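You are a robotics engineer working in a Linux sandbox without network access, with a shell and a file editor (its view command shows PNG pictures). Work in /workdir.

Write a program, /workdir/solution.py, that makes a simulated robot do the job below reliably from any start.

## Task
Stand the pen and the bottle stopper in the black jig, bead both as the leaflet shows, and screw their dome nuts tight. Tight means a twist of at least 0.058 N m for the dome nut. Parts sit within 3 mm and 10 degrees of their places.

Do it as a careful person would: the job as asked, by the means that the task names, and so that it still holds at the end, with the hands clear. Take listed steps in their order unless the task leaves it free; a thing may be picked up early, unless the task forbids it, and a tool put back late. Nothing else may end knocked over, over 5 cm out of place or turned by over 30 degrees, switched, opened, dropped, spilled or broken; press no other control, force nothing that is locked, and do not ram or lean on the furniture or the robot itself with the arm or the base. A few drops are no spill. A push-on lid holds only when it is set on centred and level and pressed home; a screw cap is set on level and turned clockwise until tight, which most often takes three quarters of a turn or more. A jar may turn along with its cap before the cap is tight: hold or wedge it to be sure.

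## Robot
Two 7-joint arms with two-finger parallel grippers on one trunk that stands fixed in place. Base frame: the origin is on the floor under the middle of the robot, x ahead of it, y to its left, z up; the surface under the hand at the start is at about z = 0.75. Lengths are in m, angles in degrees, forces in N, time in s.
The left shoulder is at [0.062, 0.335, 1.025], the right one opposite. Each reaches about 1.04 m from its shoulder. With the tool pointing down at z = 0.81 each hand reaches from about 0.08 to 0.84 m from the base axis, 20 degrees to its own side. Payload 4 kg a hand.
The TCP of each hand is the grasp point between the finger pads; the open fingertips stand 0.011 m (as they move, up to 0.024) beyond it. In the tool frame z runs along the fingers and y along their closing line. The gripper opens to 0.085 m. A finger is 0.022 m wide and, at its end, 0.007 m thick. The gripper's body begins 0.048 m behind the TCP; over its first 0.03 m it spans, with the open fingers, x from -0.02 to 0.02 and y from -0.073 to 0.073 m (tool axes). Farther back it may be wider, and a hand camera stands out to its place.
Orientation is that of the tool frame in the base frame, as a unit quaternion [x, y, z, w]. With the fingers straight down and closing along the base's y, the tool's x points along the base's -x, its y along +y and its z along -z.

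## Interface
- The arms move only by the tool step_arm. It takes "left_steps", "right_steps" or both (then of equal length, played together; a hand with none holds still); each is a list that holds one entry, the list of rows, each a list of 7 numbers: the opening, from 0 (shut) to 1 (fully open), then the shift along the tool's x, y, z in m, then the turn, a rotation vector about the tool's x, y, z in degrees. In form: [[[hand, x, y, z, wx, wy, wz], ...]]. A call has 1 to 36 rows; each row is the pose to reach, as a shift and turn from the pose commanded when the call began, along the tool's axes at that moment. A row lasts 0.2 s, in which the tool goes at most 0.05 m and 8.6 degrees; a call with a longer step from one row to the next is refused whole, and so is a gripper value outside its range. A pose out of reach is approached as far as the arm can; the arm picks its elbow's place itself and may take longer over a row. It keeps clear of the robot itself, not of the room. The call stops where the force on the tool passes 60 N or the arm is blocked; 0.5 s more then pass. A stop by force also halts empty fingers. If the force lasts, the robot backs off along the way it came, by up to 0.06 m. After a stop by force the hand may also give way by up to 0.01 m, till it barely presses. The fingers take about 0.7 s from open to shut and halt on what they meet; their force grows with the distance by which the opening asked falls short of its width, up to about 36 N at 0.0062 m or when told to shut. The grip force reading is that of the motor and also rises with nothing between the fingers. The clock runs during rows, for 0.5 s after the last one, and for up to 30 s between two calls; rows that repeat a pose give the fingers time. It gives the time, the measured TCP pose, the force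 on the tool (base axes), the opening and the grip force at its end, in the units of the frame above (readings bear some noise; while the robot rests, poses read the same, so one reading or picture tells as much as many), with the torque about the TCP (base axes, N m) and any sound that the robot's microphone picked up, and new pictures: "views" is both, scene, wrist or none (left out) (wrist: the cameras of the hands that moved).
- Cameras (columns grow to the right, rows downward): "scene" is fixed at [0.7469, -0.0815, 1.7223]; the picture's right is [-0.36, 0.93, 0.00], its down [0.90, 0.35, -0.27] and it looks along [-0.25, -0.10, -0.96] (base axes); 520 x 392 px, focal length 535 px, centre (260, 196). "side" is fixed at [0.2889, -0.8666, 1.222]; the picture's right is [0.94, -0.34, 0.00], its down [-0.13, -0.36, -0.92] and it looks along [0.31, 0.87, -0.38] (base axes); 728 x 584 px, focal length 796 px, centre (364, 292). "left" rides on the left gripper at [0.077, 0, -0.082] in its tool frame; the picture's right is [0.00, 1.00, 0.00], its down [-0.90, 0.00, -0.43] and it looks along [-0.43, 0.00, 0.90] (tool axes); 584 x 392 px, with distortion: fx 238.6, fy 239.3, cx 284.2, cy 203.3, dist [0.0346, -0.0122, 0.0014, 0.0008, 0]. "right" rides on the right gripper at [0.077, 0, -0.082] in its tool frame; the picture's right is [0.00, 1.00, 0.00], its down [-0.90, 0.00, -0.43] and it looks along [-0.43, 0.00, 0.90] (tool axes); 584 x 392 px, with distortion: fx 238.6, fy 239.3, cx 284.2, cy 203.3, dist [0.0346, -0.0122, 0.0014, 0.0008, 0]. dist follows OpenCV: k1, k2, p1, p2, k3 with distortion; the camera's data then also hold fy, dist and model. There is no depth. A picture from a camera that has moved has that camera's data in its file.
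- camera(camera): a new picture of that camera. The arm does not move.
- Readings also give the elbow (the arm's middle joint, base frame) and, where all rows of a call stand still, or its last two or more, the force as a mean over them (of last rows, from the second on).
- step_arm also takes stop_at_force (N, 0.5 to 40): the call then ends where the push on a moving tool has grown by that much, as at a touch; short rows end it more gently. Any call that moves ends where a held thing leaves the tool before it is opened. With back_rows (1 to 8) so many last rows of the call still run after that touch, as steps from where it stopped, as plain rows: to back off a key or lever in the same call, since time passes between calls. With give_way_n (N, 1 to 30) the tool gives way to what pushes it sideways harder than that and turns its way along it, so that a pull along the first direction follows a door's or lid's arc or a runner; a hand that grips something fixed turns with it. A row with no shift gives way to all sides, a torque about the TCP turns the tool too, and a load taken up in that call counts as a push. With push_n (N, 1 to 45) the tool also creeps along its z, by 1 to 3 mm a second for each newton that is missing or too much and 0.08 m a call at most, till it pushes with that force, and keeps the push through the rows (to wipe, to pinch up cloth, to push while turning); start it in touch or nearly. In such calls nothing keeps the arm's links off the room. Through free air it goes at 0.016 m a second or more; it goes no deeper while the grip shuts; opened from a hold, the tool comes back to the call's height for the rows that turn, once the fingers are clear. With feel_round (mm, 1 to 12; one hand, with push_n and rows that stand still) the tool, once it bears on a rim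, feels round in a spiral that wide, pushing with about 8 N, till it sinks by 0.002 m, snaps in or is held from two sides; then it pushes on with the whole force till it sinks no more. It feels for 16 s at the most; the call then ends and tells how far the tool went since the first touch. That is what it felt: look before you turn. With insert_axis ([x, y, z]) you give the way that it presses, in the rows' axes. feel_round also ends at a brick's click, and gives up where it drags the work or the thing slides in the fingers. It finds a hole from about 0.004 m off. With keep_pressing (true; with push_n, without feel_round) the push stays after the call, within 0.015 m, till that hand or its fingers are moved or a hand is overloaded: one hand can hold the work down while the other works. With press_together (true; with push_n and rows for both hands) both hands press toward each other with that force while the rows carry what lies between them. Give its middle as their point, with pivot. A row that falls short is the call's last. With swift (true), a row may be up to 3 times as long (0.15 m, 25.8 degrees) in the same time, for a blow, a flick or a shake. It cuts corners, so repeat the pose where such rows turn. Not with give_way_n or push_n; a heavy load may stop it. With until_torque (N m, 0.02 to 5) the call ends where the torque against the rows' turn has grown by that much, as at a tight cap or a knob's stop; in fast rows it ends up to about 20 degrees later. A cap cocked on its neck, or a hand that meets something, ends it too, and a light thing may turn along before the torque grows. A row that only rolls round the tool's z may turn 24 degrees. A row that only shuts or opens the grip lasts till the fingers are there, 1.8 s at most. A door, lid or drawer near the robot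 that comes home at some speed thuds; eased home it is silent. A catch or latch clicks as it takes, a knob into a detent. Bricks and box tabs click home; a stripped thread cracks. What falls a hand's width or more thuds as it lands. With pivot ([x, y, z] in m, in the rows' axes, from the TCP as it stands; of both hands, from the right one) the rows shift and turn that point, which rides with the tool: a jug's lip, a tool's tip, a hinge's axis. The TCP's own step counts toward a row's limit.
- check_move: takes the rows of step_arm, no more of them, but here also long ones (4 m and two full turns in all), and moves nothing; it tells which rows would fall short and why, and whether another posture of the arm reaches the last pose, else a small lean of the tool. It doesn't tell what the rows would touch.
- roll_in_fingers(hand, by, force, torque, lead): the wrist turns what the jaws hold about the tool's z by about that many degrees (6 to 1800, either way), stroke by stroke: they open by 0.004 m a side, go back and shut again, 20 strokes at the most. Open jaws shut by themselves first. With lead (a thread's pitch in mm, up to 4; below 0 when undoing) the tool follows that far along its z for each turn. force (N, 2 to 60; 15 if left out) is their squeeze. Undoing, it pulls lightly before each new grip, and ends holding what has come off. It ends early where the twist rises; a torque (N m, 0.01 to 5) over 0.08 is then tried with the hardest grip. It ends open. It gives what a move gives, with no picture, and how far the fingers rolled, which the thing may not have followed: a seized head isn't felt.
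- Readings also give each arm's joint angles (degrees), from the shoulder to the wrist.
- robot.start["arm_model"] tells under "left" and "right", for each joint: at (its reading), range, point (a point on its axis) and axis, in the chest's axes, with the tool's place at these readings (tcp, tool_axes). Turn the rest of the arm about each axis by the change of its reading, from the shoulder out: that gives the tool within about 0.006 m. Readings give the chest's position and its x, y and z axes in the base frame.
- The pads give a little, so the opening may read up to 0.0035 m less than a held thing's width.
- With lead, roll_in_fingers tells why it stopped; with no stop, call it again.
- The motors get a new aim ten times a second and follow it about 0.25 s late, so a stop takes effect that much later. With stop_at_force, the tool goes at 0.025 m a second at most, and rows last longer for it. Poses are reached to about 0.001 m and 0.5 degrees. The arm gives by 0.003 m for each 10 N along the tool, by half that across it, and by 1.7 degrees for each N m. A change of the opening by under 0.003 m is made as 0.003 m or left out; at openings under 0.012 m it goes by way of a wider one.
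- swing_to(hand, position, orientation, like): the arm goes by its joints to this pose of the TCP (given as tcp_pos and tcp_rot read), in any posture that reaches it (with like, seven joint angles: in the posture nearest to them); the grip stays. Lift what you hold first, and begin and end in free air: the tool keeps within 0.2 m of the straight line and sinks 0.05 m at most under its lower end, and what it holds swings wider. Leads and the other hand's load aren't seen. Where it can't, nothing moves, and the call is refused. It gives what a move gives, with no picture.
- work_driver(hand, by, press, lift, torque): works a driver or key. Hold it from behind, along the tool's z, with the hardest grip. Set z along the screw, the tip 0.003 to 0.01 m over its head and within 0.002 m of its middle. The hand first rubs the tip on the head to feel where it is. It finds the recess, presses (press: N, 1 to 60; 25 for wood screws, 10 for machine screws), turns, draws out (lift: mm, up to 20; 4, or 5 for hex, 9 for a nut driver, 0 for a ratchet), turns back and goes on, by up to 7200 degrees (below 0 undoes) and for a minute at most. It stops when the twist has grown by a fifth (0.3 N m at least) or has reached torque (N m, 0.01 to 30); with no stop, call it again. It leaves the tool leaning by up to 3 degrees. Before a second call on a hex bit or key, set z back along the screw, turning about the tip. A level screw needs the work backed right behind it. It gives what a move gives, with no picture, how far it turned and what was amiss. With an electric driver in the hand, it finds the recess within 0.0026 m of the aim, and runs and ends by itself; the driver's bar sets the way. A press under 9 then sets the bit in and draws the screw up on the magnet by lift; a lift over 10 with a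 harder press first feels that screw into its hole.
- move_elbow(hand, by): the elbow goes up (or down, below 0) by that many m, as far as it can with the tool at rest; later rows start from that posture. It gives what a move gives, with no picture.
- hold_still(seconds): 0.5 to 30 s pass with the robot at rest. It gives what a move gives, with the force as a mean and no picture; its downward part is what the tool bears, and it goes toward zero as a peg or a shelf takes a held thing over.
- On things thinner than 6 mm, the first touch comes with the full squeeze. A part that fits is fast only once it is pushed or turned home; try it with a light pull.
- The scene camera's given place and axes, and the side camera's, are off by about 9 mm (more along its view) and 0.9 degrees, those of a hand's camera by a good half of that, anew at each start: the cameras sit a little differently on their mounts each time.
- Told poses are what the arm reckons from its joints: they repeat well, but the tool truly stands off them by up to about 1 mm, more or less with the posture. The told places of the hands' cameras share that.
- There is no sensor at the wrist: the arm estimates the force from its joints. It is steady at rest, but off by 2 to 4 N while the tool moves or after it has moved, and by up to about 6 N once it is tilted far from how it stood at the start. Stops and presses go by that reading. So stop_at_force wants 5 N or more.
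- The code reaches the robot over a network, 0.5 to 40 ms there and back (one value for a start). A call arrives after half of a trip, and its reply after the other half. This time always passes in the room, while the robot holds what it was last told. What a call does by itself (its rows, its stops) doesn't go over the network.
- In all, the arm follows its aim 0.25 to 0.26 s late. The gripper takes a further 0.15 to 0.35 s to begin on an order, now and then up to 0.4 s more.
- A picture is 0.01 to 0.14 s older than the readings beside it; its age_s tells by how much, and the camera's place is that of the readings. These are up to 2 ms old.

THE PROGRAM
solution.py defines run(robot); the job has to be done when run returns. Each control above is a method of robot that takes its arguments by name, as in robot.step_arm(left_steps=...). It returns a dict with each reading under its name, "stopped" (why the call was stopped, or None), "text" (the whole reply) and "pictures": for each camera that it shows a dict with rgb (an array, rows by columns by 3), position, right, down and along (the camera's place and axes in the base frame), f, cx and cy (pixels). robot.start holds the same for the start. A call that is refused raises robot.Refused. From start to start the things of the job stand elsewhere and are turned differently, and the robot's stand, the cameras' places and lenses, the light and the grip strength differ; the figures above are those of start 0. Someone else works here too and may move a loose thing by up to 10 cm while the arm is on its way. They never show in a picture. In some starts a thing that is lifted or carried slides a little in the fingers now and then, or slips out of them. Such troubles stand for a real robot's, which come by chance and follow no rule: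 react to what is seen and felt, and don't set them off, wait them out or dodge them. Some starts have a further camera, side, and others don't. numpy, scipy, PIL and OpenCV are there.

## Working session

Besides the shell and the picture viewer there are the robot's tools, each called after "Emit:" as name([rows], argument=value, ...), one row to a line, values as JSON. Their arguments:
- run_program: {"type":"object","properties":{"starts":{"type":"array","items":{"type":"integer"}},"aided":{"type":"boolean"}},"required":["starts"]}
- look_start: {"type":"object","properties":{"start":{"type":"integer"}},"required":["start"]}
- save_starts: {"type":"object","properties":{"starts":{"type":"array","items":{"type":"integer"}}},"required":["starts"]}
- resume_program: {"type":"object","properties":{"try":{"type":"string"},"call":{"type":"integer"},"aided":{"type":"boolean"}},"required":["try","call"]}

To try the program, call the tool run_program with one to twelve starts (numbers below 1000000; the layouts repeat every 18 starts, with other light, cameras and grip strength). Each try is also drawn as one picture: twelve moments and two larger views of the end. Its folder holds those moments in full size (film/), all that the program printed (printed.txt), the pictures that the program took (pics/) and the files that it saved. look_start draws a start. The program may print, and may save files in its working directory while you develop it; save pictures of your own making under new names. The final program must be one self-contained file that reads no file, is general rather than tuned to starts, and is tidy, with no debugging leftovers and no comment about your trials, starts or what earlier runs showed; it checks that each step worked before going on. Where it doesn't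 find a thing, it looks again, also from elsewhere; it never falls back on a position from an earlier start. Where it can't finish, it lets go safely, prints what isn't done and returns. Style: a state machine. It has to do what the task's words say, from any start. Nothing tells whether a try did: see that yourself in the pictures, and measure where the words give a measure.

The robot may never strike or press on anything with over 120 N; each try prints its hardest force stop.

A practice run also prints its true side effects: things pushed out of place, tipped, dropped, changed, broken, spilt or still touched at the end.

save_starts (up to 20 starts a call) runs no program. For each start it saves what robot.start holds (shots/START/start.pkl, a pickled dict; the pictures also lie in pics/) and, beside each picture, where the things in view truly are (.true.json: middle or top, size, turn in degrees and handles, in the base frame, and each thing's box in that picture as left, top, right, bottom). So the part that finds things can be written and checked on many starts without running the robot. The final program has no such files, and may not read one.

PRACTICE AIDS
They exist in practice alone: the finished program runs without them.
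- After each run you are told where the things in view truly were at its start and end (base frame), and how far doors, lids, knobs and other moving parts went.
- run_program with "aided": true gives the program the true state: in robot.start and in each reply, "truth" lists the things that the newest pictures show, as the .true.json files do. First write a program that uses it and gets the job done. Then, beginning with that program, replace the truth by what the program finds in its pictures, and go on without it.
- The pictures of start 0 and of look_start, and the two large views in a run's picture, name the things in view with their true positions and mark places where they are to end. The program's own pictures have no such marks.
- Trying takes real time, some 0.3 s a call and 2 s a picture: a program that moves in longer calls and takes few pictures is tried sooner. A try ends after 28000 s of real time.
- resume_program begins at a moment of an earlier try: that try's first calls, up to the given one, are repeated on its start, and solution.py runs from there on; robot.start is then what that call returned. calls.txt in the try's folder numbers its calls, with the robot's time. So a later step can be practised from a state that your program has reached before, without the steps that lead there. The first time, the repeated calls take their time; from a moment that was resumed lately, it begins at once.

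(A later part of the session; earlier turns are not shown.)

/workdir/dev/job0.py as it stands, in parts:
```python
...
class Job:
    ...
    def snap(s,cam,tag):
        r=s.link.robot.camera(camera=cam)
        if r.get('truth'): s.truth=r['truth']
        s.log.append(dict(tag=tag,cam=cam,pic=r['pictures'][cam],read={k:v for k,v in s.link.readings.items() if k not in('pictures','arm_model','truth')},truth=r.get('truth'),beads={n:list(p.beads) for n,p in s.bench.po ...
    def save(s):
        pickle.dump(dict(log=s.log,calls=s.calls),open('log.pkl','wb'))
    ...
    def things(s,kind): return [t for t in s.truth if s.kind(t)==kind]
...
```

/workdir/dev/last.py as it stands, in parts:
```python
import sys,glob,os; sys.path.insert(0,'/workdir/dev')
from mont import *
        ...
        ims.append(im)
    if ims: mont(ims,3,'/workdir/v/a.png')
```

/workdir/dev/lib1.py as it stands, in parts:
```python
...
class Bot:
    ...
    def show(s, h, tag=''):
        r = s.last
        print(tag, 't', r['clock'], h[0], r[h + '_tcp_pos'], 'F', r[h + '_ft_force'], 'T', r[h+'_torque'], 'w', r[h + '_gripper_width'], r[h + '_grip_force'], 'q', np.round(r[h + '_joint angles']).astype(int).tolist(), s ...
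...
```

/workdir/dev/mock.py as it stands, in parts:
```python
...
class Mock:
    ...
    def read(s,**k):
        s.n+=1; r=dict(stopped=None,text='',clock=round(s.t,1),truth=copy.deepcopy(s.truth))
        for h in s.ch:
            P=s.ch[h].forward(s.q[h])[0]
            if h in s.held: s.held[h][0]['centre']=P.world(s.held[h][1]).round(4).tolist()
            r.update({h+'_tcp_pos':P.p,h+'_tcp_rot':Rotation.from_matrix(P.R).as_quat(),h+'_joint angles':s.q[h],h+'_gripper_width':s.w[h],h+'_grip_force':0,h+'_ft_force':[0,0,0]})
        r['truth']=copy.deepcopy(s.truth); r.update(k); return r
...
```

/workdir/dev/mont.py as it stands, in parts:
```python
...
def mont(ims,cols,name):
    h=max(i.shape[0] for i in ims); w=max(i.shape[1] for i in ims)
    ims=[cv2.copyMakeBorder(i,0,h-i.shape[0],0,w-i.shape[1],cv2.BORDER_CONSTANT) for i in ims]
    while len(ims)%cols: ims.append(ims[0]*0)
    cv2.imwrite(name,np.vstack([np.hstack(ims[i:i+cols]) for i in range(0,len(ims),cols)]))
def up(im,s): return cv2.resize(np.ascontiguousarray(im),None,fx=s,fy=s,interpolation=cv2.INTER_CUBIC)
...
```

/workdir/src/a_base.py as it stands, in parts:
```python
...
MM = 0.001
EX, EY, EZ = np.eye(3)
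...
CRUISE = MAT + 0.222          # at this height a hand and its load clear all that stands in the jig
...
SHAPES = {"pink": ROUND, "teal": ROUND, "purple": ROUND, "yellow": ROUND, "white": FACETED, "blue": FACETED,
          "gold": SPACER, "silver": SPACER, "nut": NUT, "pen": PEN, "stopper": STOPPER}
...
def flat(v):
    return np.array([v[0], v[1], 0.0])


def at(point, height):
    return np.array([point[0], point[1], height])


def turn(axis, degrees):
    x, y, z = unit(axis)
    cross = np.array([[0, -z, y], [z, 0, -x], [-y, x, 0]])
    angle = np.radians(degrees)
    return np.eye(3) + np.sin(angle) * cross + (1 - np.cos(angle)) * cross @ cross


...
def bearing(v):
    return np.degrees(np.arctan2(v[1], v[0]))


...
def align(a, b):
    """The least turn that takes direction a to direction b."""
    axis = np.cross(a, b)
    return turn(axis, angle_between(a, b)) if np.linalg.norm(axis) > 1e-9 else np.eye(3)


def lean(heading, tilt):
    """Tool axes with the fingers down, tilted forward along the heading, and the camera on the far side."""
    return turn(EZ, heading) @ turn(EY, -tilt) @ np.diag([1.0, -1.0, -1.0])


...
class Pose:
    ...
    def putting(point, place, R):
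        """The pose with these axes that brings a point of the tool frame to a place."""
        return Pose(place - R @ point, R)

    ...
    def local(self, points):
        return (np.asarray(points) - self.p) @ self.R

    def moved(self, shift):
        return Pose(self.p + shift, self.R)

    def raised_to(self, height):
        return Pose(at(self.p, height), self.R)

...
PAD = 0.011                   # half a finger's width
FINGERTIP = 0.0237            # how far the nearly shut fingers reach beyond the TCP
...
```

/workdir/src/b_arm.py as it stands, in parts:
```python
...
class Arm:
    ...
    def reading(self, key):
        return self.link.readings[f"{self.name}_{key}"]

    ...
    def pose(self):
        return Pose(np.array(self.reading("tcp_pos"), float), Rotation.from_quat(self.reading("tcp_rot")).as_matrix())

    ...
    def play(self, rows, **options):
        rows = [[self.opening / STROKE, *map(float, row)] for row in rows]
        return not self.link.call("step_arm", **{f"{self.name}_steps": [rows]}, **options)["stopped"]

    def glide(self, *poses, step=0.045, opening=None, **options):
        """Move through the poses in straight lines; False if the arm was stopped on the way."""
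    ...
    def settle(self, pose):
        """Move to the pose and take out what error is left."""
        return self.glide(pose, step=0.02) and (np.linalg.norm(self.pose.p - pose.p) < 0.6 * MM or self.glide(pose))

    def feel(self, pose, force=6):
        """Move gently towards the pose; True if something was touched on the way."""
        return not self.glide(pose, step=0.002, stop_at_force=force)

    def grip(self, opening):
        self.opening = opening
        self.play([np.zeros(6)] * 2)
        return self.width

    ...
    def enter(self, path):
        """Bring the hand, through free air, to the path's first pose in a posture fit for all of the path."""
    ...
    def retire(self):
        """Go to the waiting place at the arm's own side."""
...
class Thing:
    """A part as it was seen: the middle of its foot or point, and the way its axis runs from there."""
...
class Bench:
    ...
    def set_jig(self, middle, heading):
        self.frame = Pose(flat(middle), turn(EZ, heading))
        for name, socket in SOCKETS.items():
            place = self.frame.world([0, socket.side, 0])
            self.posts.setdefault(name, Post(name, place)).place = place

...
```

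```bash
cd /workdir; cat > dev/calls.py <<'EOF'
import pickle,sys,numpy as np
d=pickle.load(open(sys.argv[1]+'/log.pkl','rb')); h=sys.argv[2]; t0,t1=map(float,sys.argv[3:5]); names=sys.argv[5:]
for c,a,r in d['calls']:
    if t0<=r['clock']<=t1:
        T=[(t['name'][:9],t['centre'],t['tilt'],t['yaw']) for t in r.get('truth',[]) if any(n in t['name'] for n in names)]
        print(r['clock'],c[:5],{k:v for k,v in a.items() if k not in('position','like','orientation')} or '',r[h+'_tcp_pos'],'F',r[h+'_ft_force'],'w',r[h+'_gripper_width'],r[h+'_grip_force'],'STOP' if r['stopped'] else '',*T)
EOF
python3 dev/calls.py runs/014_start1 right 104 116 stopper; echo; python3 dev/calls.py runs/014_start12 right 104 116 stopper; echo; python3 dev/calls.py runs/014_start8 right 55 80 pen; python3 dev/calls.py runs/014_start8 left 440 540 stopper jig | cut -c1-200
```

```text
104.7 step_  [0.586, -0.0191, 0.9371] F [1.3, -2.9, -0.2] w 0.0241 30.9  ('bottle st', [0.594, -0.012, 0.931], 0, 39.0)
105.8 step_  [0.5858, -0.0202, 0.9147] F [1.2, -2.8, -0.6] w 0.0241 30.7  ('bottle st', [0.594, -0.013, 0.908], 0, 39.0)
112.0 step_ {'stop_at_force': 10} [0.5868, -0.0194, 0.8656] F [1.5, -1.7, 7.1] w 0.0241 31.0  ('bottle st', [0.595, -0.012, 0.859], 0, 39.0)
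113.7 step_  [0.5867, -0.0195, 0.8656] F [2.1, -1.5, 1.4] w 0.0448 0.0  ('bottle st', [0.595, -0.012, 0.859], 0, 39.0)
114.8 step_  [0.5542, -0.0471, 0.9047] F [0.4, -2.6, -0.8] w 0.0448 0.0  ('bottle st', [0.595, -0.012, 0.859], 0, 39.0)

105.0 step_  [0.586, 0.0299, 0.9365] F [-2.1, -3.4, -0.1] w 0.0239 27.7  ('bottle st', [0.595, 0.037, 0.93], 0, 39.0)
106.1 step_  [0.5864, 0.0307, 0.9145] F [-1.6, -2.6, 0.7] w 0.0239 27.9  ('bottle st', [0.595, 0.038, 0.908], 1, 39.0)
107.0 step_  [0.5854, 0.0298, 0.9156] F [-1.2, -2.0, 0.0] w 0.0239 27.7  ('bottle st', [0.594, 0.037, 0.909], 0, 39.0)
111.9 step_ {'stop_at_force': 10} [0.5866, 0.0308, 0.8816] F [-2.6, -1.8, 2.2] w 0.0239 28.0 STOP ('bottle st', [0.595, 0.038, 0.875], 0, 39.0)
113.2 step_  [0.5866, 0.0308, 0.8817] F [-2.3, -1.7, 1.7] w 0.045 0.1  ('bottle st', [0.596, 0.038, 0.875], 0, 39.0)
114.3 step_  [0.5536, 0.0029, 0.9242] F [-1.3, -1.6, -0.2] w 0.045 0.1  ('bottle st', [0.596, 0.038, 0.875], 0, 39.0)

56.1 step_  [0.7722, 0.0546, 0.9973] F [-0.7, 1.5, -0.8] w 0.0312 0.0  ('pen blank', [0.776, 0.035, 0.794], 90, 0.0)
57.5 step_  [0.7733, 0.053, 0.8792] F [-2.5, 0.8, 0.2] w 0.0312 0.0  ('pen blank', [0.776, 0.035, 0.794], 90, 0.0)
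58.6 step_  [0.7722, 0.0542, 0.8325] F [-0.9, 2.0, -0.9] w 0.0312 0.1  ('pen blank', [0.776, 0.035, 0.794], 90, 0.0)
61.7 step_ {'stop_at_force': 6} [0.7726, 0.0543, 0.8173] F [-0.8, 2.1, -0.5] w 0.0312 0.0 STOP ('pen blank', [0.776, 0.035, 0.794], 90, 0.0)
63.0 step_  [0.7722, 0.0547, 0.817] F [-3.3, 2.5, -1.1] w 0.0108 34.3  ('pen blank', [0.778, 0.036, 0.794], 90, 84.0)
64.1 step_  [0.7725, 0.0534, 0.8287] F [-1.1, 2.0, -1.6] w 0.0108 33.3  ('pen blank', [0.778, 0.035, 0.806], 90, 35.0)
65.7 step_  [0.7712, 0.0536, 0.9981] F [-1.4, 2.3, -0.3] w 0.0108 33.2  ('pen blank', [0.777, 0.035, 0.975], 91, 30.0)
69.8 step_  [0.6842, 0.0633, 1.0077] F [-0.5, 1.1, -1.3] w 0.0108 33.6  ('pen blank', [0.702, 0.078, 1.026], 1, 26.0)
70.9 step_  [0.6845, 0.0635, 0.9204] F [-1.2, 1.1, -0.5] w 0.0108 34.1  ('pen blank', [0.702, 0.078, 0.939], 0, 26.0)
72.0 step_  [0.6829, 0.063, 0.8989] F [-1.5, 0.8, 0.2] w 0.0108 33.9  ('pen blank', [0.701, 0.078, 0.918], 1, 26.0)
72.9 step_  [0.6844, 0.063, 0.899] F [-1.3, 0.8, 0.6] w 0.0108 33.8  ('pen blank', [0.702, 0.078, 0.918], 1, 26.0)
75.7 step_ {'stop_at_force': 10} [0.6851, 0.0642, 0.8919] F [-1.5, 1.1, 0.7] w 0.0108 33.8 STOP ('pen blank', [0.704, 0.08, 0.911], 3, 26.0)
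77.0 step_  [0.6841, 0.0632, 0.8919] F [-1.6, 0.9, -0.7] w 0.0308 0.0  ('pen blank', [0.803, 0.059, 0.792], 81, 67.0)
78.1 step_  [0.6509, 0.0355, 0.9336] F [-1.4, 0.6, 1.1] w 0.0308 0.1  ('pen blank', [0.803, 0.059, 0.792], 81, 67.0)
79.3 step_  [0.6517, 0.0356, 1.0083] F [-1.5, 1.1, -0.7] w 0.0308 0.1  ('pen blank', [0.803, 0.059, 0.792], 81, 67.0)
440.2 step_  [0.685, 0.1143, 0.9852] F [0.9, 0.6, 0.8] w 0.0149 33.5  ('bottle st', [0.694, -0.012, 0.857], 1, 38.0)
442.1 step_  [0.6734, 0.0826, 0.9851] F [1.1, -0.3, 0.0] w 0.0149 34.0  ('bottle st', [0.694, -0.012, 0.857], 1, 38.0)
443.3 step_  [0.6912, 0.0739, 0.9774] F [0.7, 0.9, 1.1] w 0.0149 33.9  ('bottle st', [0.694, -0.012, 0.857], 1, 38.0)
444.2 step_  [0.6929, 0.0733, 0.9781] F [0.2, 0.4, 1.3] w 0.0149 33.3  ('bottle st', [0.694, -0.012, 0.857], 1, 38.0)
446.1 step_ {'stop_at_force': 6} [0.6922, 0.0735, 0.9684] F [1.4, 0.3, 2.0] w 0.0149 34.3  ('bottle st', [0.694, -0.012, 0.857], 1, 38.0)
448.4 step_  [0.6939, 0.0748, 0.9677] F [1.0, 0.7, 1.6] w 0.0149 33.7  ('bottle st', [0.694, -0.012, 0.857], 1, 38.0)
449.7 step_  [0.6939, 0.0749, 0.9677] F [1.0, 0.7, 1.8] w 0.0256 0.0  ('bottle st', [0.694, -0.012, 0.857], 1, 38.0)
450.7 step_  [0.6939, 0.0746, 0.9981] F [0.2, 0.5, 0.8] w 0.0256 0.0  ('bottle st', [0.694, -0.012, 0.857], 1, 38.0)
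452.7 step_  [0.7061, 0.0189, 0.9981] F [1.0, 0.1, 0.8] w 0.0288 0.0  ('bottle st', [0.694, -0.012, 0.857], 1, 38.0)
455.1 step_  [0.6845, 0.0312, 0.8414] F [-2.7, 2.0, -0.9] w 0.0284 0.2  ('bottle st', [0.694, -0.013, 0.857], 1, 38.0)
456.2 step_  [0.7062, 0.0204, 0.8276] F [-8.5, 6.9, 8.6] w 0.0291 0.0  ('bottle st', [0.708, -0.024, 0.857], 1, 42.0)
457.6 step_ {'stop_at_force': 6} [0.7059, 0.0207, 0.8279] F [-5.3, 4.5, 2.7] w 0.0288 0.0 STOP ('bottle st', [0.708, -0.024, 0.857], 1, 42.0)
460.0 step_  [0.7057, 0.0186, 0.8252] F [-1.2, -0.5, 3.8] w 0.0 26.9  ('bottle st', [0.708, -0.024, 0.857], 1, 42.0)
461.5 step_  [0.7074, 0.0213, 0.8309] F [-1.1, 3.4, 10.6] w 0.0291 0.1  ('bottle st', [0.708, -0.024, 0.857], 1, 42.0)
463.0 step_  [0.7076, 0.0224, 0.991] F [-0.3, -0.6, 0.8] w 0.0288 0.1  ('bottle st', [0.708, -0.024, 0.857], 1, 42.0)
464.0 step_  [0.7073, 0.0219, 0.9972] F [0.6, -0.6, 0.3] w 0.0288 0.1  ('bottle st', [0.708, -0.024, 0.857], 1, 42.0)
464.9 step_  [0.7174, 0.0098, 0.9981] F [-0.9, 0.3, 0.8] w 0.0288 0.0  ('bottle st', [0.708, -0.024, 0.857], 1, 42.0)
466.4 step_  [0.6952, 0.0189, 0.8374] F [2.1, -2.2, 1.2] w 0.0288 0.0  ('bottle st', [0.708, -0.024, 0.857], 1, 42.0)
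467.3 step_  [0.7166, 0.0157, 0.8217] F [-7.0, 7.1, 6.3] w 0.0288 0.0  ('bottle st', [0.718, -0.03, 0.857], 1, 45.0)
468.6 step_ {'stop_at_force': 6} [0.7164, 0.0158, 0.8215] F [-0.7, 0.2, 3.2] w 0.0288 0.0 STOP ('bottle st', [0.718, -0.03, 0.857], 1, 45.0)
469.9 step_  [0.7164, 0.0139, 0.8246] F [-1.0, -1.0, 5.0] w 0.0 23.9  ('bottle st', [0.718, -0.03, 0.857], 1, 45.0)
471.9 step_  [0.718, 0.0167, 0.8247] F [0.6, 1.6, 1.3] w 0.0288 0.1  ('bottle st', [0.718, -0.03, 0.857], 1, 45.0)
473.4 step_  [0.7165, 0.0145, 0.9942] F [0.8, 1.7, 1.2] w 0.0288 0.1  ('bottle st', [0.718, -0.031, 0.857], 1, 45.0)
474.3 step_  [0.7174, 0.0148, 0.9983] F [0.8, 2.0, 1.0] w 0.0288 0.1  ('bottle st', [0.718, -0.031, 0.857], 1, 45.0)
475.2 step_  [0.725, 0.0029, 0.998] F [0.0, 1.1, 0.5] w 0.0288 0.0  ('bottle st', [0.718, -0.031, 0.857], 1, 45.0)
476.8 step_  [0.7041, 0.0141, 0.8383] F [1.3, 1.3, 0.4] w 0.0288 0.1  ('bottle st', [0.718, -0.031, 0.857], 1, 45.0)
477.7 step_  [0.7237, 0.0085, 0.8224] F [-7.0, 8.8, 6.1] w 0.0288 0.0  ('bottle st', [0.725, -0.037, 0.857], 1, 47.0)
479.0 step_ {'stop_at_force': 6} [0.7236, 0.0085, 0.8215] F [-0.3, 3.1, 3.0] w 0.0288 0.1 STOP ('bottle st', [0.726, -0.037, 0.857], 1, 47.0)
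480.7 step_  [0.7242, 0.0056, 0.8245] F [0.0, 0.3, 5.0] w 0.0 27.4  ('bottle st', [0.726, -0.037, 0.857], 1, 47.0)
482.7 step_  [0.7257, 0.0089, 0.825] F [2.2, 3.5, 1.9] w 0.0288 0.1  ('bottle st', [0.726, -0.037, 0.857], 1, 47.0)
484.9 step_  [0.725, 0.006, 0.9929] F [-0.6, 0.5, 1.3] w 0.0288 0.3  ('bottle st', [0.726, -0.037, 0.857], 1, 47.0)
486.1 step_  [0.7242, 0.0065, 0.9981] F [0.1, 0.1, 0.6] w 0.0288 0.1  ('bottle st', [0.726, -0.037, 0.857], 1, 47.0)
490.0 step_  [0.4207, 0.4006, 1.0488] F [1.3, 0.2, 0.8] w 0.0288 0.0  ('bottle st', [0.726, -0.037, 0.857], 1, 47.0)
494.1 swing {'hand': 'right'} [0.4208, 0.4006, 1.0488] F [2.0, 0.2, 1.2] w 0.0288 0.0  ('bottle st', [0.726, -0.037, 0.857], 1, 47.0)
498.1 swing {'hand': 'right'} [0.4208, 0.4005, 1.0488] F [2.2, -0.3, 1.4] w 0.0288 0.1  ('bottle st', [0.726, -0.037, 0.857], 1, 47.0)
499.4 step_  [0.4208, 0.4007, 1.0488] F [2.0, -0.3, 1.5] w 0.0288 0.0  ('bottle st', [0.726, -0.037, 0.857], 1, 47.0)
500.9 step_  [0.4207, 0.4006, 1.0488] F [1.8, -0.1, 1.6] w 0.0288 0.0  ('bottle st', [0.726, -0.037, 0.857], 1, 47.0)
501.8 step_  [0.4208, 0.4006, 1.0487] F [1.6, 0.1, 1.7] w 0.0288 0.1  ('bottle st', [0.726, -0.037, 0.857], 1, 47.0)
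504.6 step_ {'stop_at_force': 6} [0.4207, 0.4006, 1.0488] F [1.6, 0.1, 1.6] w 0.0288 0.0  ('bottle st', [0.726, -0.037, 0.857], 1, 47.0)
506.1 step_  [0.4207, 0.4005, 1.0488] F [1.6, 0.1, 1.6] w 0.0288 0.1  ('bottle st', [0.726, -0.037, 0.857], 1, 47.0)
509.8 step_  [0.6732, 0.0808, 1.0124] F [0.9, 0.6, 0.7] w 0.0288 0.0  ('bottle st', [0.726, -0.037, 0.857], 1, 47.0)
510.8 step_  [0.6929, 0.0728, 1.0111] F [0.5, 1.0, 1.0] w 0.0288 0.1  ('bottle st', [0.726, -0.037, 0.857], 1, 47.0)
512.6 step_  [0.7038, 0.0498, 0.9969] F [0.6, 0.8, 1.7] w 0.0288 0.2  ('bottle st', [0.726, -0.037, 0.857], 1, 47.0)
513.4 step_  [0.7043, 0.0478, 0.9959] F [0.9, 0.7, 1.8] w 0.0288 0.1  ('bottle st', [0.726, -0.037, 0.857], 1, 47.0)
514.7 step_  [0.7043, 0.0478, 0.996] F [0.8, 0.7, 1.9] w 0.012 0.0  ('bottle st', [0.726, -0.037, 0.857], 1, 47.0)
517.0 roll_ {'hand': 'left', 'by': 1200, 'force': 20, 'torque': 0.075, 'lead': 0.7} [0.7043, 0.0478, 0.996] F [0.8, 0.8, 1.9] w 0.0 27.3 STOP ('bottle st', [0.726, -0.037, 0.857], 1, 47.0)
518.5 step_  [0.7043, 0.0478, 0.9959] F [0.8, 0.8, 1.8] w 0.03 0.0  ('bottle st', [0.726, -0.037, 0.857], 1, 47.0)
519.8 step_  [0.6931, 0.0731, 1.0118] F [1.6, -0.3, 1.8] w 0.03 0.1  ('bottle st', [0.726, -0.037, 0.857], 1, 47.0)
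523.1 step_  [0.4188, 0.3998, 1.0474] F [1.0, 0.2, 2.1] w 0.03 0.1  ('bottle st', [0.726, -0.037, 0.857], 1, 47.0)
524.6 step_  [0.4193, 0.3998, 1.0475] F [1.0, 0.2, 2.1] w 0.03 0.1  ('bottle st', [0.726, -0.037, 0.857], 1, 47.0)
526.5 step_  [0.4192, 0.3998, 1.0475] F [1.0, 0.3, 2.1] w 0.03 0.0  ('bottle st', [0.726, -0.037, 0.857], 1, 47.0)
528.0 step_  [0.4192, 0.3998, 1.0475] F [1.0, 0.2, 2.2] w 0.03 0.1  ('bottle st', [0.726, -0.037, 0.857], 1, 47.0)
529.4 step_  [0.4192, 0.3998, 1.0475] F [0.8, 0.8, 2.3] w 0.03 0.1  ('bottle st', [0.726, -0.037, 0.857], 1, 47.0)
533.3 swing {'hand': 'right'} [0.4192, 0.3998, 1.0475] F [0.7, 0.6, 2.2] w 0.03 0.0  ('bottle st', [0.726, -0.037, 0.857], 1, 47.0)
537.3 swing {'hand': 'right'} [0.4192, 0.3999, 1.0475] F [1.0, 0.7, 1.6] w 0.03 0.0  ('bottle st', [0.726, -0.037, 0.857], 1, 47.0)
```

```bash
cd /workdir; cat > dev/show.py <<'EOF'
import sys,pickle; sys.path.insert(0,'/workdir/dev')
from mont import *
# show.py run cols crop(x0,y0,x1,y1,scale | -) patterns...
runs=sys.argv[1].split(','); cols=int(sys.argv[2]); crop=sys.argv[3]; ims=[]
for run in runs:
  L=pickle.load(open(f'/workdir/runs/{run}/log.pkl','rb'))['log']
  for i,l in enumerate(L):
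    if any((p.isdigit() and int(p)==i) or (not p.isdigit() and l['tag'].startswith(p)) for p in sys.argv[4:]):
        im=l['pic']['rgb'][:,:,::-1]
        if crop!='-':
            x0,y0,x1,y1,s=map(float,crop.split(',')); im=up(im[int(y0):int(y1),int(x0):int(x1)],s)
        im=np.ascontiguousarray(im); cv2.putText(im,f"{i} {l['tag']} {l['cam'][0]}",(3,14),0,0.5,(0,0,0),3); cv2.putText(im,f"{i} {l['tag']} {l['cam'][0]}",(3,14),0,0.5,(255,255,255),1); ims.append(im)
mont(ims,cols,'/workdir/v/a.png'); print(len(ims))
EOF
python3 dev/show.py 014_start8 3 - survey sockets lying "grip pen" "over pen" "watch pen" "watch stopper"
```

```text
12
```

View /workdir/v/a.png

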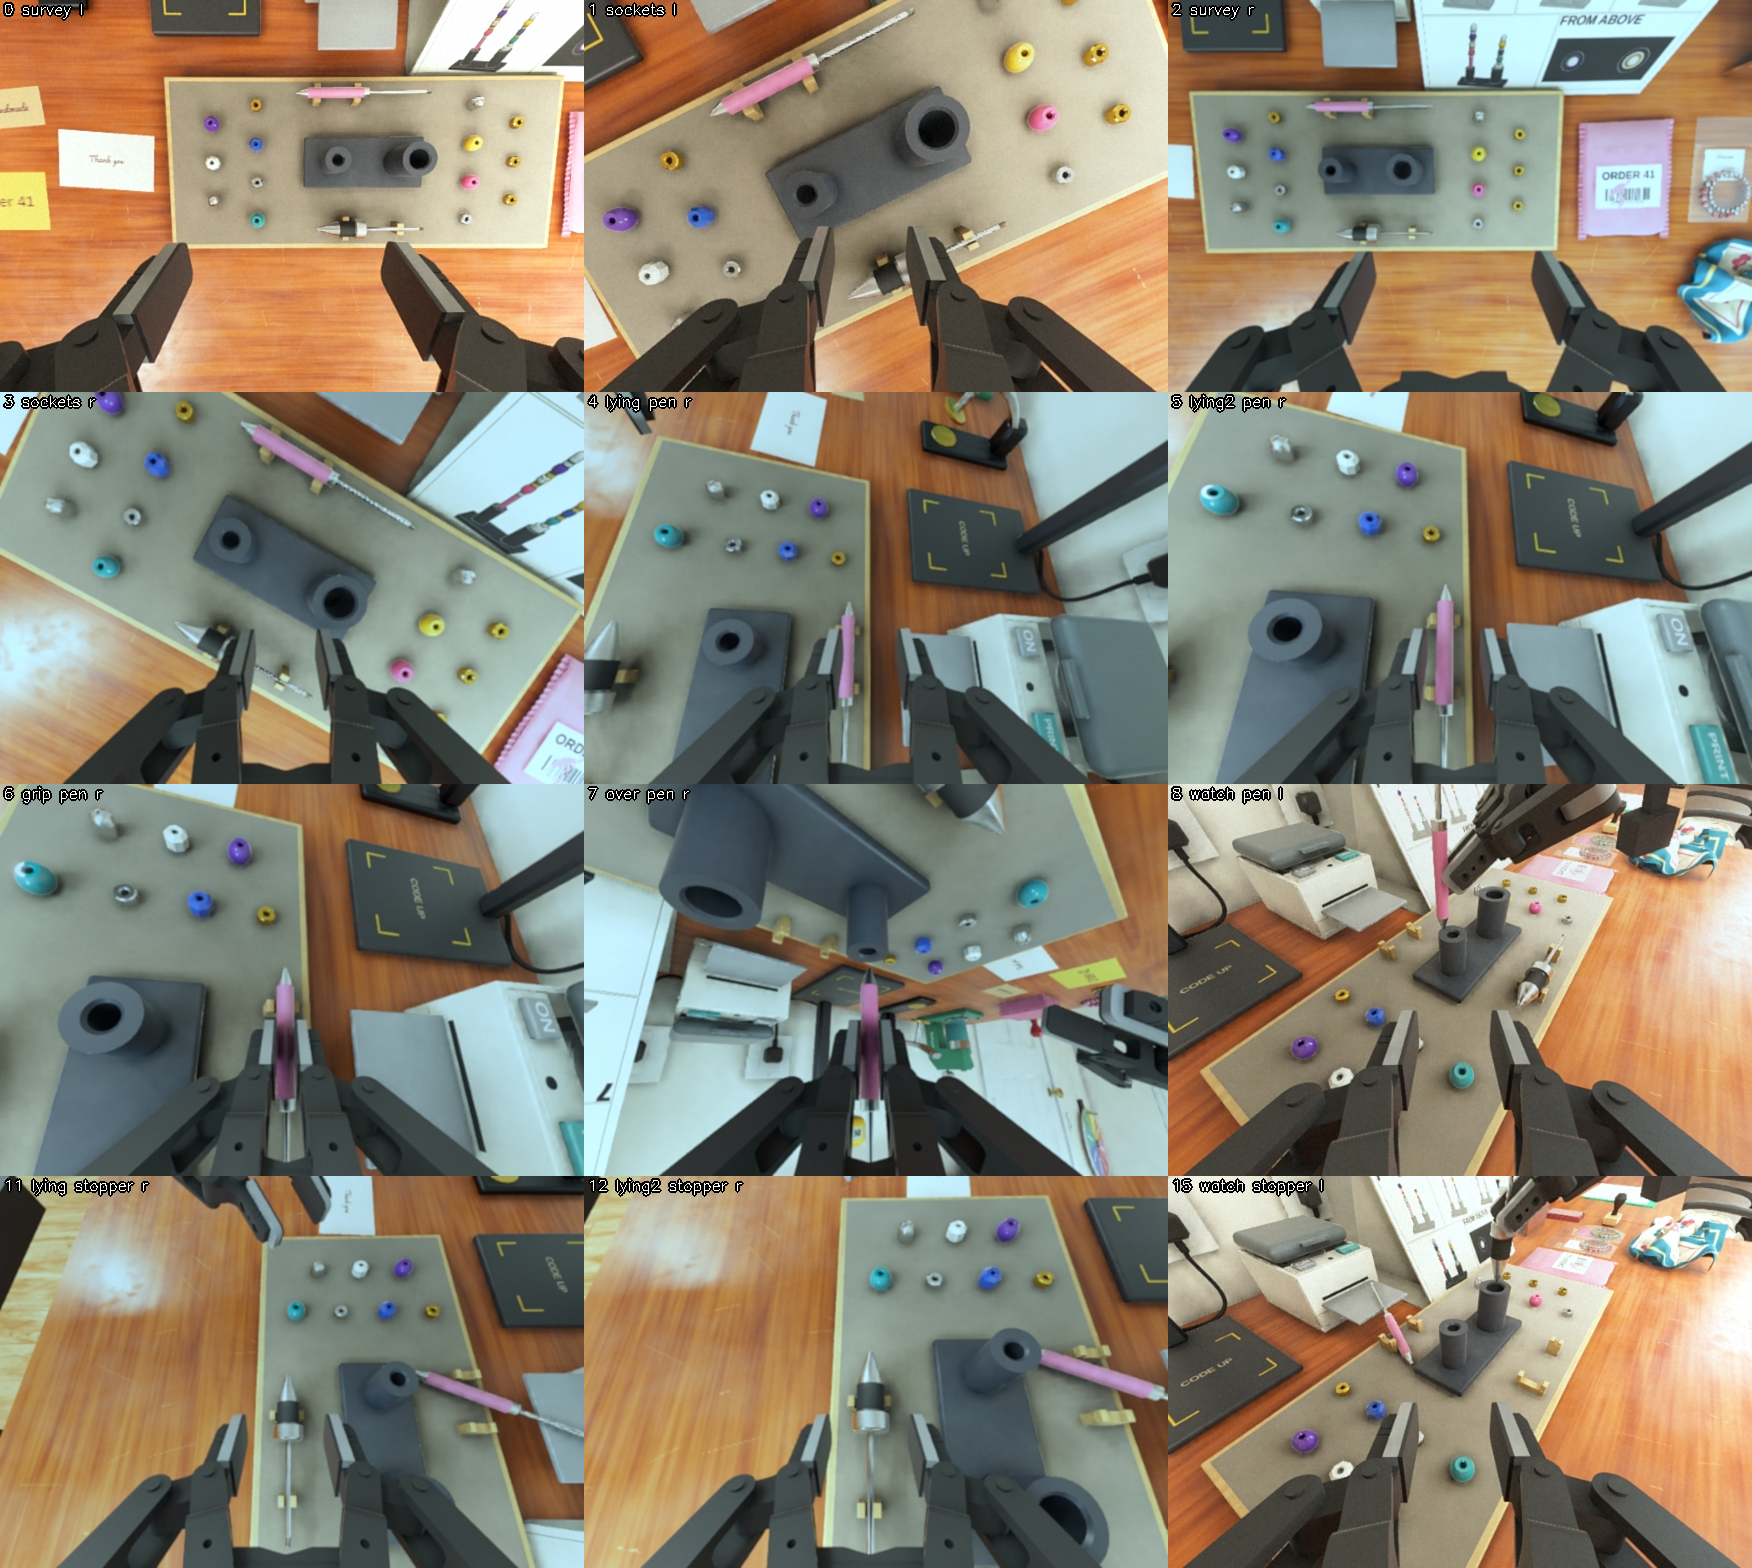

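```bash
cd /workdir; cat > dev/e9.py <<'EOF'

def run(robot):
    s=Job(robot); name='stopper'
    t=s.things('pen')[0]; c=np.array(t['centre'])+[-0.081,-0.005,0]; s.bench.set_jig(c,0)
    for a in s.arms: a.retire()
    post=s.bench.posts[name]; k=post.socket; t=s.things(name)[0]
    th=Thing(name,np.array(t['centre'])+[0,SHAPES[name].length/2,0],-EY)
    G=np.array([-PAD+k.bite*0.707,0,FINGERTIP-k.bite*0.707])
    R0=lean(90,45); R1=align(th.axis,EZ)@R0; R1=turn(EZ,40-bearing(R1[:,2]))@R1
    P=Pose.putting(G,th.base+th.axis*(k.grasp+0.001),R0); Q=Pose.putting(G,at(post.place,k.top+k.grasp+0.001),R1)
    path=[P.raised_to(CRUISE),P,P.raised_to(CRUISE),Q.raised_to(CRUISE+0.01),Q.moved(-EZ*0.04)]
    a.opening=0.045; a.enter(path); a.glide(P.moved(EZ*0.025)); a.settle(P); a.grip(0); a.glide(P.moved(EZ*0.02),step=0.01); a.glide(*path[2:4]); a.glide(Q.moved(EZ*0.03)); s.snap('right','x'); a.settle(Q.moved(-EZ*0.01))
    def pr(tag):
        t=s.things(name)[0]; print(tag,((a.pose.p-Q.p)*1000).round(1),a.reading('ft_force'),((np.array(t['centre'])-flat(post.place))*1000).round(1),t['tilt'],'inhand',(a.pose.local(t['centre'])*1000).round(0),bool(s.link.readings['stopped']))
    for o in [(0,0),(1,0),(-1,0),(0,1),(0,-1),(2,0),(0,-2)]:
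        T=Q.moved(np.array([*o,0])*MM); a.settle(T.moved(-EZ*0.018)); a.feel(T.moved(-EZ*0.031),6); pr(o); a.glide(a.pose.raised_to(Q.p[2]-0.018))
    T=Q.moved(np.array([-2,0,0])*MM); a.settle(T.moved(-EZ*0.018)); a.feel(T.moved(-EZ*0.031),6); pr('(-2,0)')
    a.play([np.zeros(6)]*3,push_n=8,feel_round=3,insert_axis=(a.pose.R.T@-EZ).tolist()); pr('felt'); print(s.link.readings['clock'])
    if a.pose.p[2]>Q.p[2]-0.038: a.glide(a.pose.raised_to(Q.p[2]-0.038),step=0.003); pr('38')
    for i in range(9):
        a.play([np.r_[a.pose.R.T@-EZ*0.0015,0,0,0]]*3); pr('step')
        if a.reading('ft_force')[2]>24: break
    a.grip(0.045); pr('open'); print(s.things(name)[0]); s.snap('right','y'); a.glide(a.pose.moved(-R1[:,2]*0.06)); s.snap('right','z'); s.save()
EOF
cat src/a_base.py src/b_arm.py dev/job0.py dev/e9.py > solution.py
```

```text
(no output)
```

Emit:
run_program(starts=[12,5], aided=true)

```text
start 12: the program ran to its end; ended at 87 s after 57 calls; force stops 0; side effects: none; picture: runs/015_start12/film.png
truly, at the start (base frame, m): pen blank middle [0.676, 0.085, 0.794], turned 0.0 degrees; round pink bead middle [0.57, -0.055, 0.783], turned -90.0 degrees; gold spacer middle [0.666, 0.215, 0.78], turned -90.0 degrees; faceted white bead middle [0.595, 0.27, 0.783], turned -90.0 degrees; gold spacer middle [0.547, -0.11, 0.78], turned -90.0 degrees; round purple bead middle [0.643, 0.27, 0.783], turned -90.0 degrees; silver spacer middle [0.522, -0.055, 0.78], turned -90.0 degrees; bottle stopper middle [0.512, 0.072, 0.794], turned -177.0 degrees; silver spacer middle [0.57, 0.215, 0.78], turned -90.0 degrees; round teal bead middle [0.522, 0.215, 0.783], turned -90.0 degrees; gold spacer middle [0.595, -0.11, 0.78], turned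 -90.0 degrees; faceted blue bead middle [0.618, 0.215, 0.783], turned -90.0 degrees; gold spacer middle [0.643, -0.11, 0.78], turned -90.0 degrees; round yellow bead middle [0.618, -0.055, 0.783], turned -90.0 degrees; dome nut middle [0.547, 0.27, 0.784], turned -90.0 degrees; dome nut middle [0.666, -0.055, 0.784], turned -90.0 degrees
truly, at the end (base frame, m): pen blank middle [0.676, 0.085, 0.794], turned 0.0 degrees; round pink bead middle [0.57, -0.055, 0.783], turned -90.0 degrees; gold spacer middle [0.666, 0.215, 0.78], turned -90.0 degrees; faceted white bead middle [0.595, 0.27, 0.783], turned -90.0 degrees; gold spacer middle [0.547, -0.11, 0.78], turned -90.0 degrees; round purple bead middle [0.643, 0.27, 0.783], turned -90.0 degrees; silver spacer middle [0.522, -0.055, 0.78], turned -90.0 degrees; bottle stopper middle [0.595, 0.038, 0.856], turned 40.0 degrees; silver spacer middle [0.57, 0.215, 0.78], turned -90.0 degrees; round teal bead middle [0.522, 0.215, 0.783], turned -90.0 degrees; gold spacer middle [0.595, -0.11, 0.78], turned -90.0 degrees; faceted blue bead middle [0.618, 0.215, 0.783], turned -90.0 degrees; gold spacer middle [0.643, -0.11, 0.78], turned -90.0 degrees; round yellow bead middle [0.618, -0.055, 0.783], turned -90.0 degrees; dome nut middle [0.547, 0.27, 0.784], turned -90.0 degrees; dome nut middle [0.666, -0.055, 0.784], turned -90.0 degrees
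(0, 0) [  0.8  -0.2 -24.5] [0.5, -0.4, -1.9] [-0.00e+00 -5.00e-01  8.76e+02] 0 inhand [-2.  0. 13.] True
(1, 0) [  1.2   0.  -24. ] [-0.3, -0.3, 0.7] [ 1.00e+00 -5.00e-01  8.77e+02] 0 inhand [-3. -0. 13.] True
(-1, 0) [ -0.6  -0.2 -23.9] [-0.3, -2.0, 2.2] [-1.00e+00 -5.00e-01  8.77e+02] 1 inhand [-3.  0. 13.] True
(0, 1) [  0.5   1.2 -23.9] [-0.8, -2.3, 1.8] [-0.00e+00  5.00e-01  8.77e+02] 1 inhand [-3. -0. 13.] True
(0, -1) [  0.1  -0.7 -24. ] [-0.6, -1.9, 2.0] [ -1.   -1.5 876. ] 1 inhand [-1.  0. 13.] True
(2, 0) [  1.2   0.1 -23.8] [-0.8, -1.8, 0.4] [ 1.00e+00 -5.00e-01  8.77e+02] 1 inhand [-3. -0. 13.] True
(0, -2) [ -0.3  -0.6 -30.6] [-2.7, 0.3, -0.3] [ -1.   -1.5 870. ] 3 inhand [-2. -0. 13.] False
(-2,0) [ -1.4  -0.2 -30.8] [-0.5, -2.3, 1.8] [ -2.   -1.5 870. ] 4 inhand [-2. -1. 12.] False
   ! 74.3 the right tool went since the first touch: [0.0006, 0.0003, -0.0053] | stopped in row 3 (right hand): it sank and bears again, or is held from two sides; the commanded pose is now the measured one
felt [ -0.4   0.1 -43.9] [-1.7, -1.6, -0.1] [-1.00e+00 -5.00e-01  8.57e+02] 1 inhand [-2. -0. 13.] True
74.3
step [ -0.4   0.1 -43.9] [-2.3, -1.6, 1.8] [-1.00e+00 -5.00e-01  8.57e+02] 1 inhand [-2. -0. 13.] False
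step [ -0.4   0.1 -43.9] [-2.8, -2.3, 4.9] [-1.00e+00 -5.00e-01  8.57e+02] 1 inhand [-2. -0. 13.] False
step [ -0.4   0.2 -44. ] [-3.0, -2.5, 6.2] [-1.00e+00  5.00e-01  8.56e+02] 1 inhand [-2.  1. 14.] False
step [ -0.4   0.3 -44.1] [-3.8, -3.1, 9.0] [-0.00e+00  5.00e-01  8.56e+02] 1 inhand [-3. -0. 14.] False
step [ -0.4   0.3 -44.2] [-4.1, -3.5, 10.5] [-0.00e+00  5.00e-01  8.56e+02] 1 inhand [-3. -0. 14.] False
step [ -0.4   0.4 -44.3] [-4.0, -2.8, 13.2] [-0.00e+00  5.00e-01  8.56e+02] 0 inhand [-3. -0. 14.] False
step [ -0.4   0.4 -44.3] [-4.2, -3.1, 14.6] [-0.00e+00  5.00e-01  8.56e+02] 0 inhand [-3. -0. 14.] False
step [ -0.4   0.5 -44.5] [-4.4, -3.5, 16.1] [-0.00e+00  5.00e-01  8.56e+02] 0 inhand [-3. -0. 14.] False
step [ -0.4   0.5 -44.5] [-5.0, -4.3, 19.2] [-0.00e+00  5.00e-01  8.56e+02] 0 inhand [-3. -0. 14.] False
open [ -0.7   0.4 -44.6] [-2.3, -1.7, -0.5] [-0.00e+00  5.00e-01  8.56e+02] 0 inhand [-3. -0. 14.] False
{'name': 'bottle stopper', 'centre': [0.595, 0.038, 0.856], 'size': [0.025, 0.025, 0.132], 'yaw': 40.0, 'tilt': 0, 'foot_top_z': [0.79, 0.922]}

start 5: the program ran to its end; ended at 96 s after 60 calls; force stops 0; side effects: none; picture: runs/015_start5/film.png
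truly, at the start (base frame, m): pen blank middle [0.726, -0.065, 0.794], turned 0.0 degrees; round pink bead middle [0.62, -0.205, 0.783], turned -90.0 degrees; gold spacer middle [0.716, 0.065, 0.78], turned -90.0 degrees; faceted white bead middle [0.645, 0.12, 0.783], turned -90.0 degrees; gold spacer middle [0.597, -0.26, 0.78], turned -90.0 degrees; round purple bead middle [0.693, 0.12, 0.783], turned -90.0 degrees; silver spacer middle [0.572, -0.205, 0.78], turned -90.0 degrees; bottle stopper middle [0.562, -0.078, 0.794], turned -177.0 degrees; silver spacer middle [0.62, 0.065, 0.78], turned -90.0 degrees; round teal bead middle [0.572, 0.065, 0.783], turned -90.0 degrees; gold spacer middle [0.645, -0.26, 0.78], turned -90.0 degrees; faceted blue bead middle [0.668, 0.065, 0.783], turned -90.0 degrees; gold spacer middle [0.693, -0.26, 0.78], turned -90.0 degrees; round yellow bead middle [0.668, -0.205, 0.783], turned -90.0 degrees; dome nut middle [0.597, 0.12, 0.784], turned -90.0 degrees; dome nut middle [0.716, -0.205, 0.784], turned -90.0 degrees
truly, at the end (base frame, m): pen blank middle [0.726, -0.065, 0.794], turned 0.0 degrees; round pink bead middle [0.62, -0.205, 0.783], turned -90.0 degrees; gold spacer middle [0.716, 0.065, 0.78], turned -90.0 degrees; faceted white bead middle [0.645, 0.12, 0.783], turned -90.0 degrees; gold spacer middle [0.597, -0.26, 0.78], turned -90.0 degrees; round purple bead middle [0.693, 0.12, 0.783], turned -90.0 degrees; silver spacer middle [0.572, -0.205, 0.78], turned -90.0 degrees; bottle stopper middle [0.645, -0.112, 0.856], turned 40.0 degrees; silver spacer middle [0.62, 0.065, 0.78], turned -90.0 degrees; round teal bead middle [0.572, 0.065, 0.783], turned -90.0 degrees; gold spacer middle [0.645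, -0.26, 0.78], turned -90.0 degrees; faceted blue bead middle [0.668, 0.065, 0.783], turned -90.0 degrees; gold spacer middle [0.693, -0.26, 0.78], turned -90.0 degrees; round yellow bead middle [0.668, -0.205, 0.783], turned -90.0 degrees; dome nut middle [0.597, 0.12, 0.784], turned -90.0 degrees; dome nut middle [0.716, -0.205, 0.784], turned -90.0 degrees
(0, 0) [ -0.7  -0.1 -31. ] [-0.5, -1.1, 1.2] [0.0e+00 5.0e-01 8.7e+02] 0 inhand [-4. -0. 14.] False
(1, 0) [ -0.2   0.  -26.7] [-1.1, -1.5, 2.8] [1.00e+00 5.00e-01 8.75e+02] 0 inhand [-5. -0. 13.] True
(-1, 0) [ -1.1  -0.5 -31.3] [0.1, -0.8, 1.1] [ 0.0e+00 -5.0e-01  8.7e+02] 1 inhand [-4. -1. 13.] False
(0, 1) [ -0.6   0.7 -31.5] [-1.3, -3.2, 0.4] [0.0e+00 5.0e-01 8.7e+02] 0 inhand [-4. -0. 13.] False
(0, -1) [  0.   -0.7 -31.1] [-1.3, -0.9, -0.2] [ 0.0e+00 -5.0e-01  8.7e+02] 1 inhand [-3.  0. 13.] False
(2, 0) [  0.5  -0.1 -26.9] [-4.4, -1.5, -0.1] [1.00e+00 5.00e-01 8.75e+02] 1 inhand [-4.  0. 13.] True
(0, -2) [ -0.1  -0.5 -31.9] [-1.1, 2.1, 1.3] [ 1.0e+00 -5.0e-01  8.7e+02] 1 inhand [-4. -1. 13.] False
(-2,0) [ -1.3  -0.2 -27. ] [1.5, 0.1, 0.0] [-1.00e+00  5.00e-01  8.75e+02] 0 inhand [-4.  0. 13.] True
   ! 83.2 the right tool went since the first touch: [0.0007, 0.0003, 0.0001] | stopped in row 3 (right hand): it sank and bears again, or is held from two sides; the commanded pose is now the measured one
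felt [ -0.8   0.5 -45.3] [-1.8, -1.4, 2.2] [0.00e+00 5.00e-01 8.56e+02] 0 inhand [-4. -1. 13.] True
83.2
step [ -0.6   0.5 -45.4] [-2.8, -1.9, 5.3] [0.00e+00 5.00e-01 8.56e+02] 0 inhand [-4. -0. 13.] False
step [ -0.7   0.5 -45.4] [-3.1, -2.2, 6.8] [0.00e+00 5.00e-01 8.56e+02] 0 inhand [-4. -0. 13.] False
step [ -0.7   0.6 -45.4] [-3.8, -2.8, 10.1] [0.00e+00 5.00e-01 8.56e+02] 0 inhand [-4. -1. 13.] False
step [ -0.7   0.6 -45.4] [-4.0, -3.1, 11.7] [0.00e+00 5.00e-01 8.56e+02] 0 inhand [-4. -1. 13.] False
step [ -0.7   0.5 -45.4] [-4.9, -3.7, 14.7] [0.00e+00 5.00e-01 8.56e+02] 0 inhand [-4. -0. 13.] False
step [ -0.7   0.5 -45.5] [-5.2, -4.1, 16.3] [0.00e+00 5.00e-01 8.56e+02] 0 inhand [-4. -0. 13.] False
step [ -0.7   0.5 -45.5] [-5.9, -4.7, 19.4] [0.00e+00 5.00e-01 8.56e+02] 0 inhand [-4. -0. 13.] False
step [ -0.7   0.5 -45.5] [-6.3, -5.0, 21.0] [0.00e+00 5.00e-01 8.56e+02] 0 inhand [-4. -0. 13.] False
step [ -0.7   0.5 -45.5] [-6.9, -5.6, 24.1] [0.00e+00 5.00e-01 8.56e+02] 0 inhand [-4. -0. 13.] False
open [ -0.7   0.6 -45.5] [-2.1, -1.3, 1.5] [0.00e+00 5.00e-01 8.56e+02] 0 inhand [-4. -1. 13.] False
{'name': 'bottle stopper', 'centre': [0.645, -0.112, 0.856], 'size': [0.025, 0.025, 0.132], 'yaw': 40.0, 'tilt': 0, 'foot_top_z': [0.79, 0.922]}
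```

```bash
cd /workdir; python3 - <<'EOF'
s=open('dev/e9.py').read()
a=s.index("    def pr(tag)")
s=s[:a]+'''    def pr(tag):
        t=s.things(name)[0]; print(tag,s.link.readings['clock'],((a.pose.p-Q.p)*1000).round(1),a.reading('ft_force'),((np.array(t['centre'])-flat(post.place))*1000).round(1).tolist(),t['tilt'])
    for o,f in [((0,0),14),((1.5,1),6),((-2,2),6)]:
        T=Q.moved(np.array([*o,0])*MM); a.glide(T.moved(EZ*0.002),step=0.01); a.settle(T.moved(EZ*0.002)); a.feel(T.moved(-EZ*0.047),f); pr(o)
        for i in range(3):
            z=a.pose.p[2]
            a.play([np.zeros(6)]*3,push_n=10,feel_round=2,insert_axis=(a.pose.R.T@-EZ).tolist()); pr('  felt')
            if z-a.pose.p[2]<0.0007: break
        if o[0]!=-2: a.glide(a.pose.raised_to(Q.p[2]),step=0.004,stop_at_force=8); pr('  out')
    a.grip(0.045); pr('open'); a.glide(a.pose.moved(-R1[:,2]*0.06)); s.snap('right','z'); s.save()
'''
s=s.replace("; a.settle(Q.moved(-EZ*0.01))","")
open('dev/e9.py','w').write(s)
EOF
cat src/a_base.py src/b_arm.py dev/job0.py dev/e9.py > solution.py
```

```text
(no output)
```

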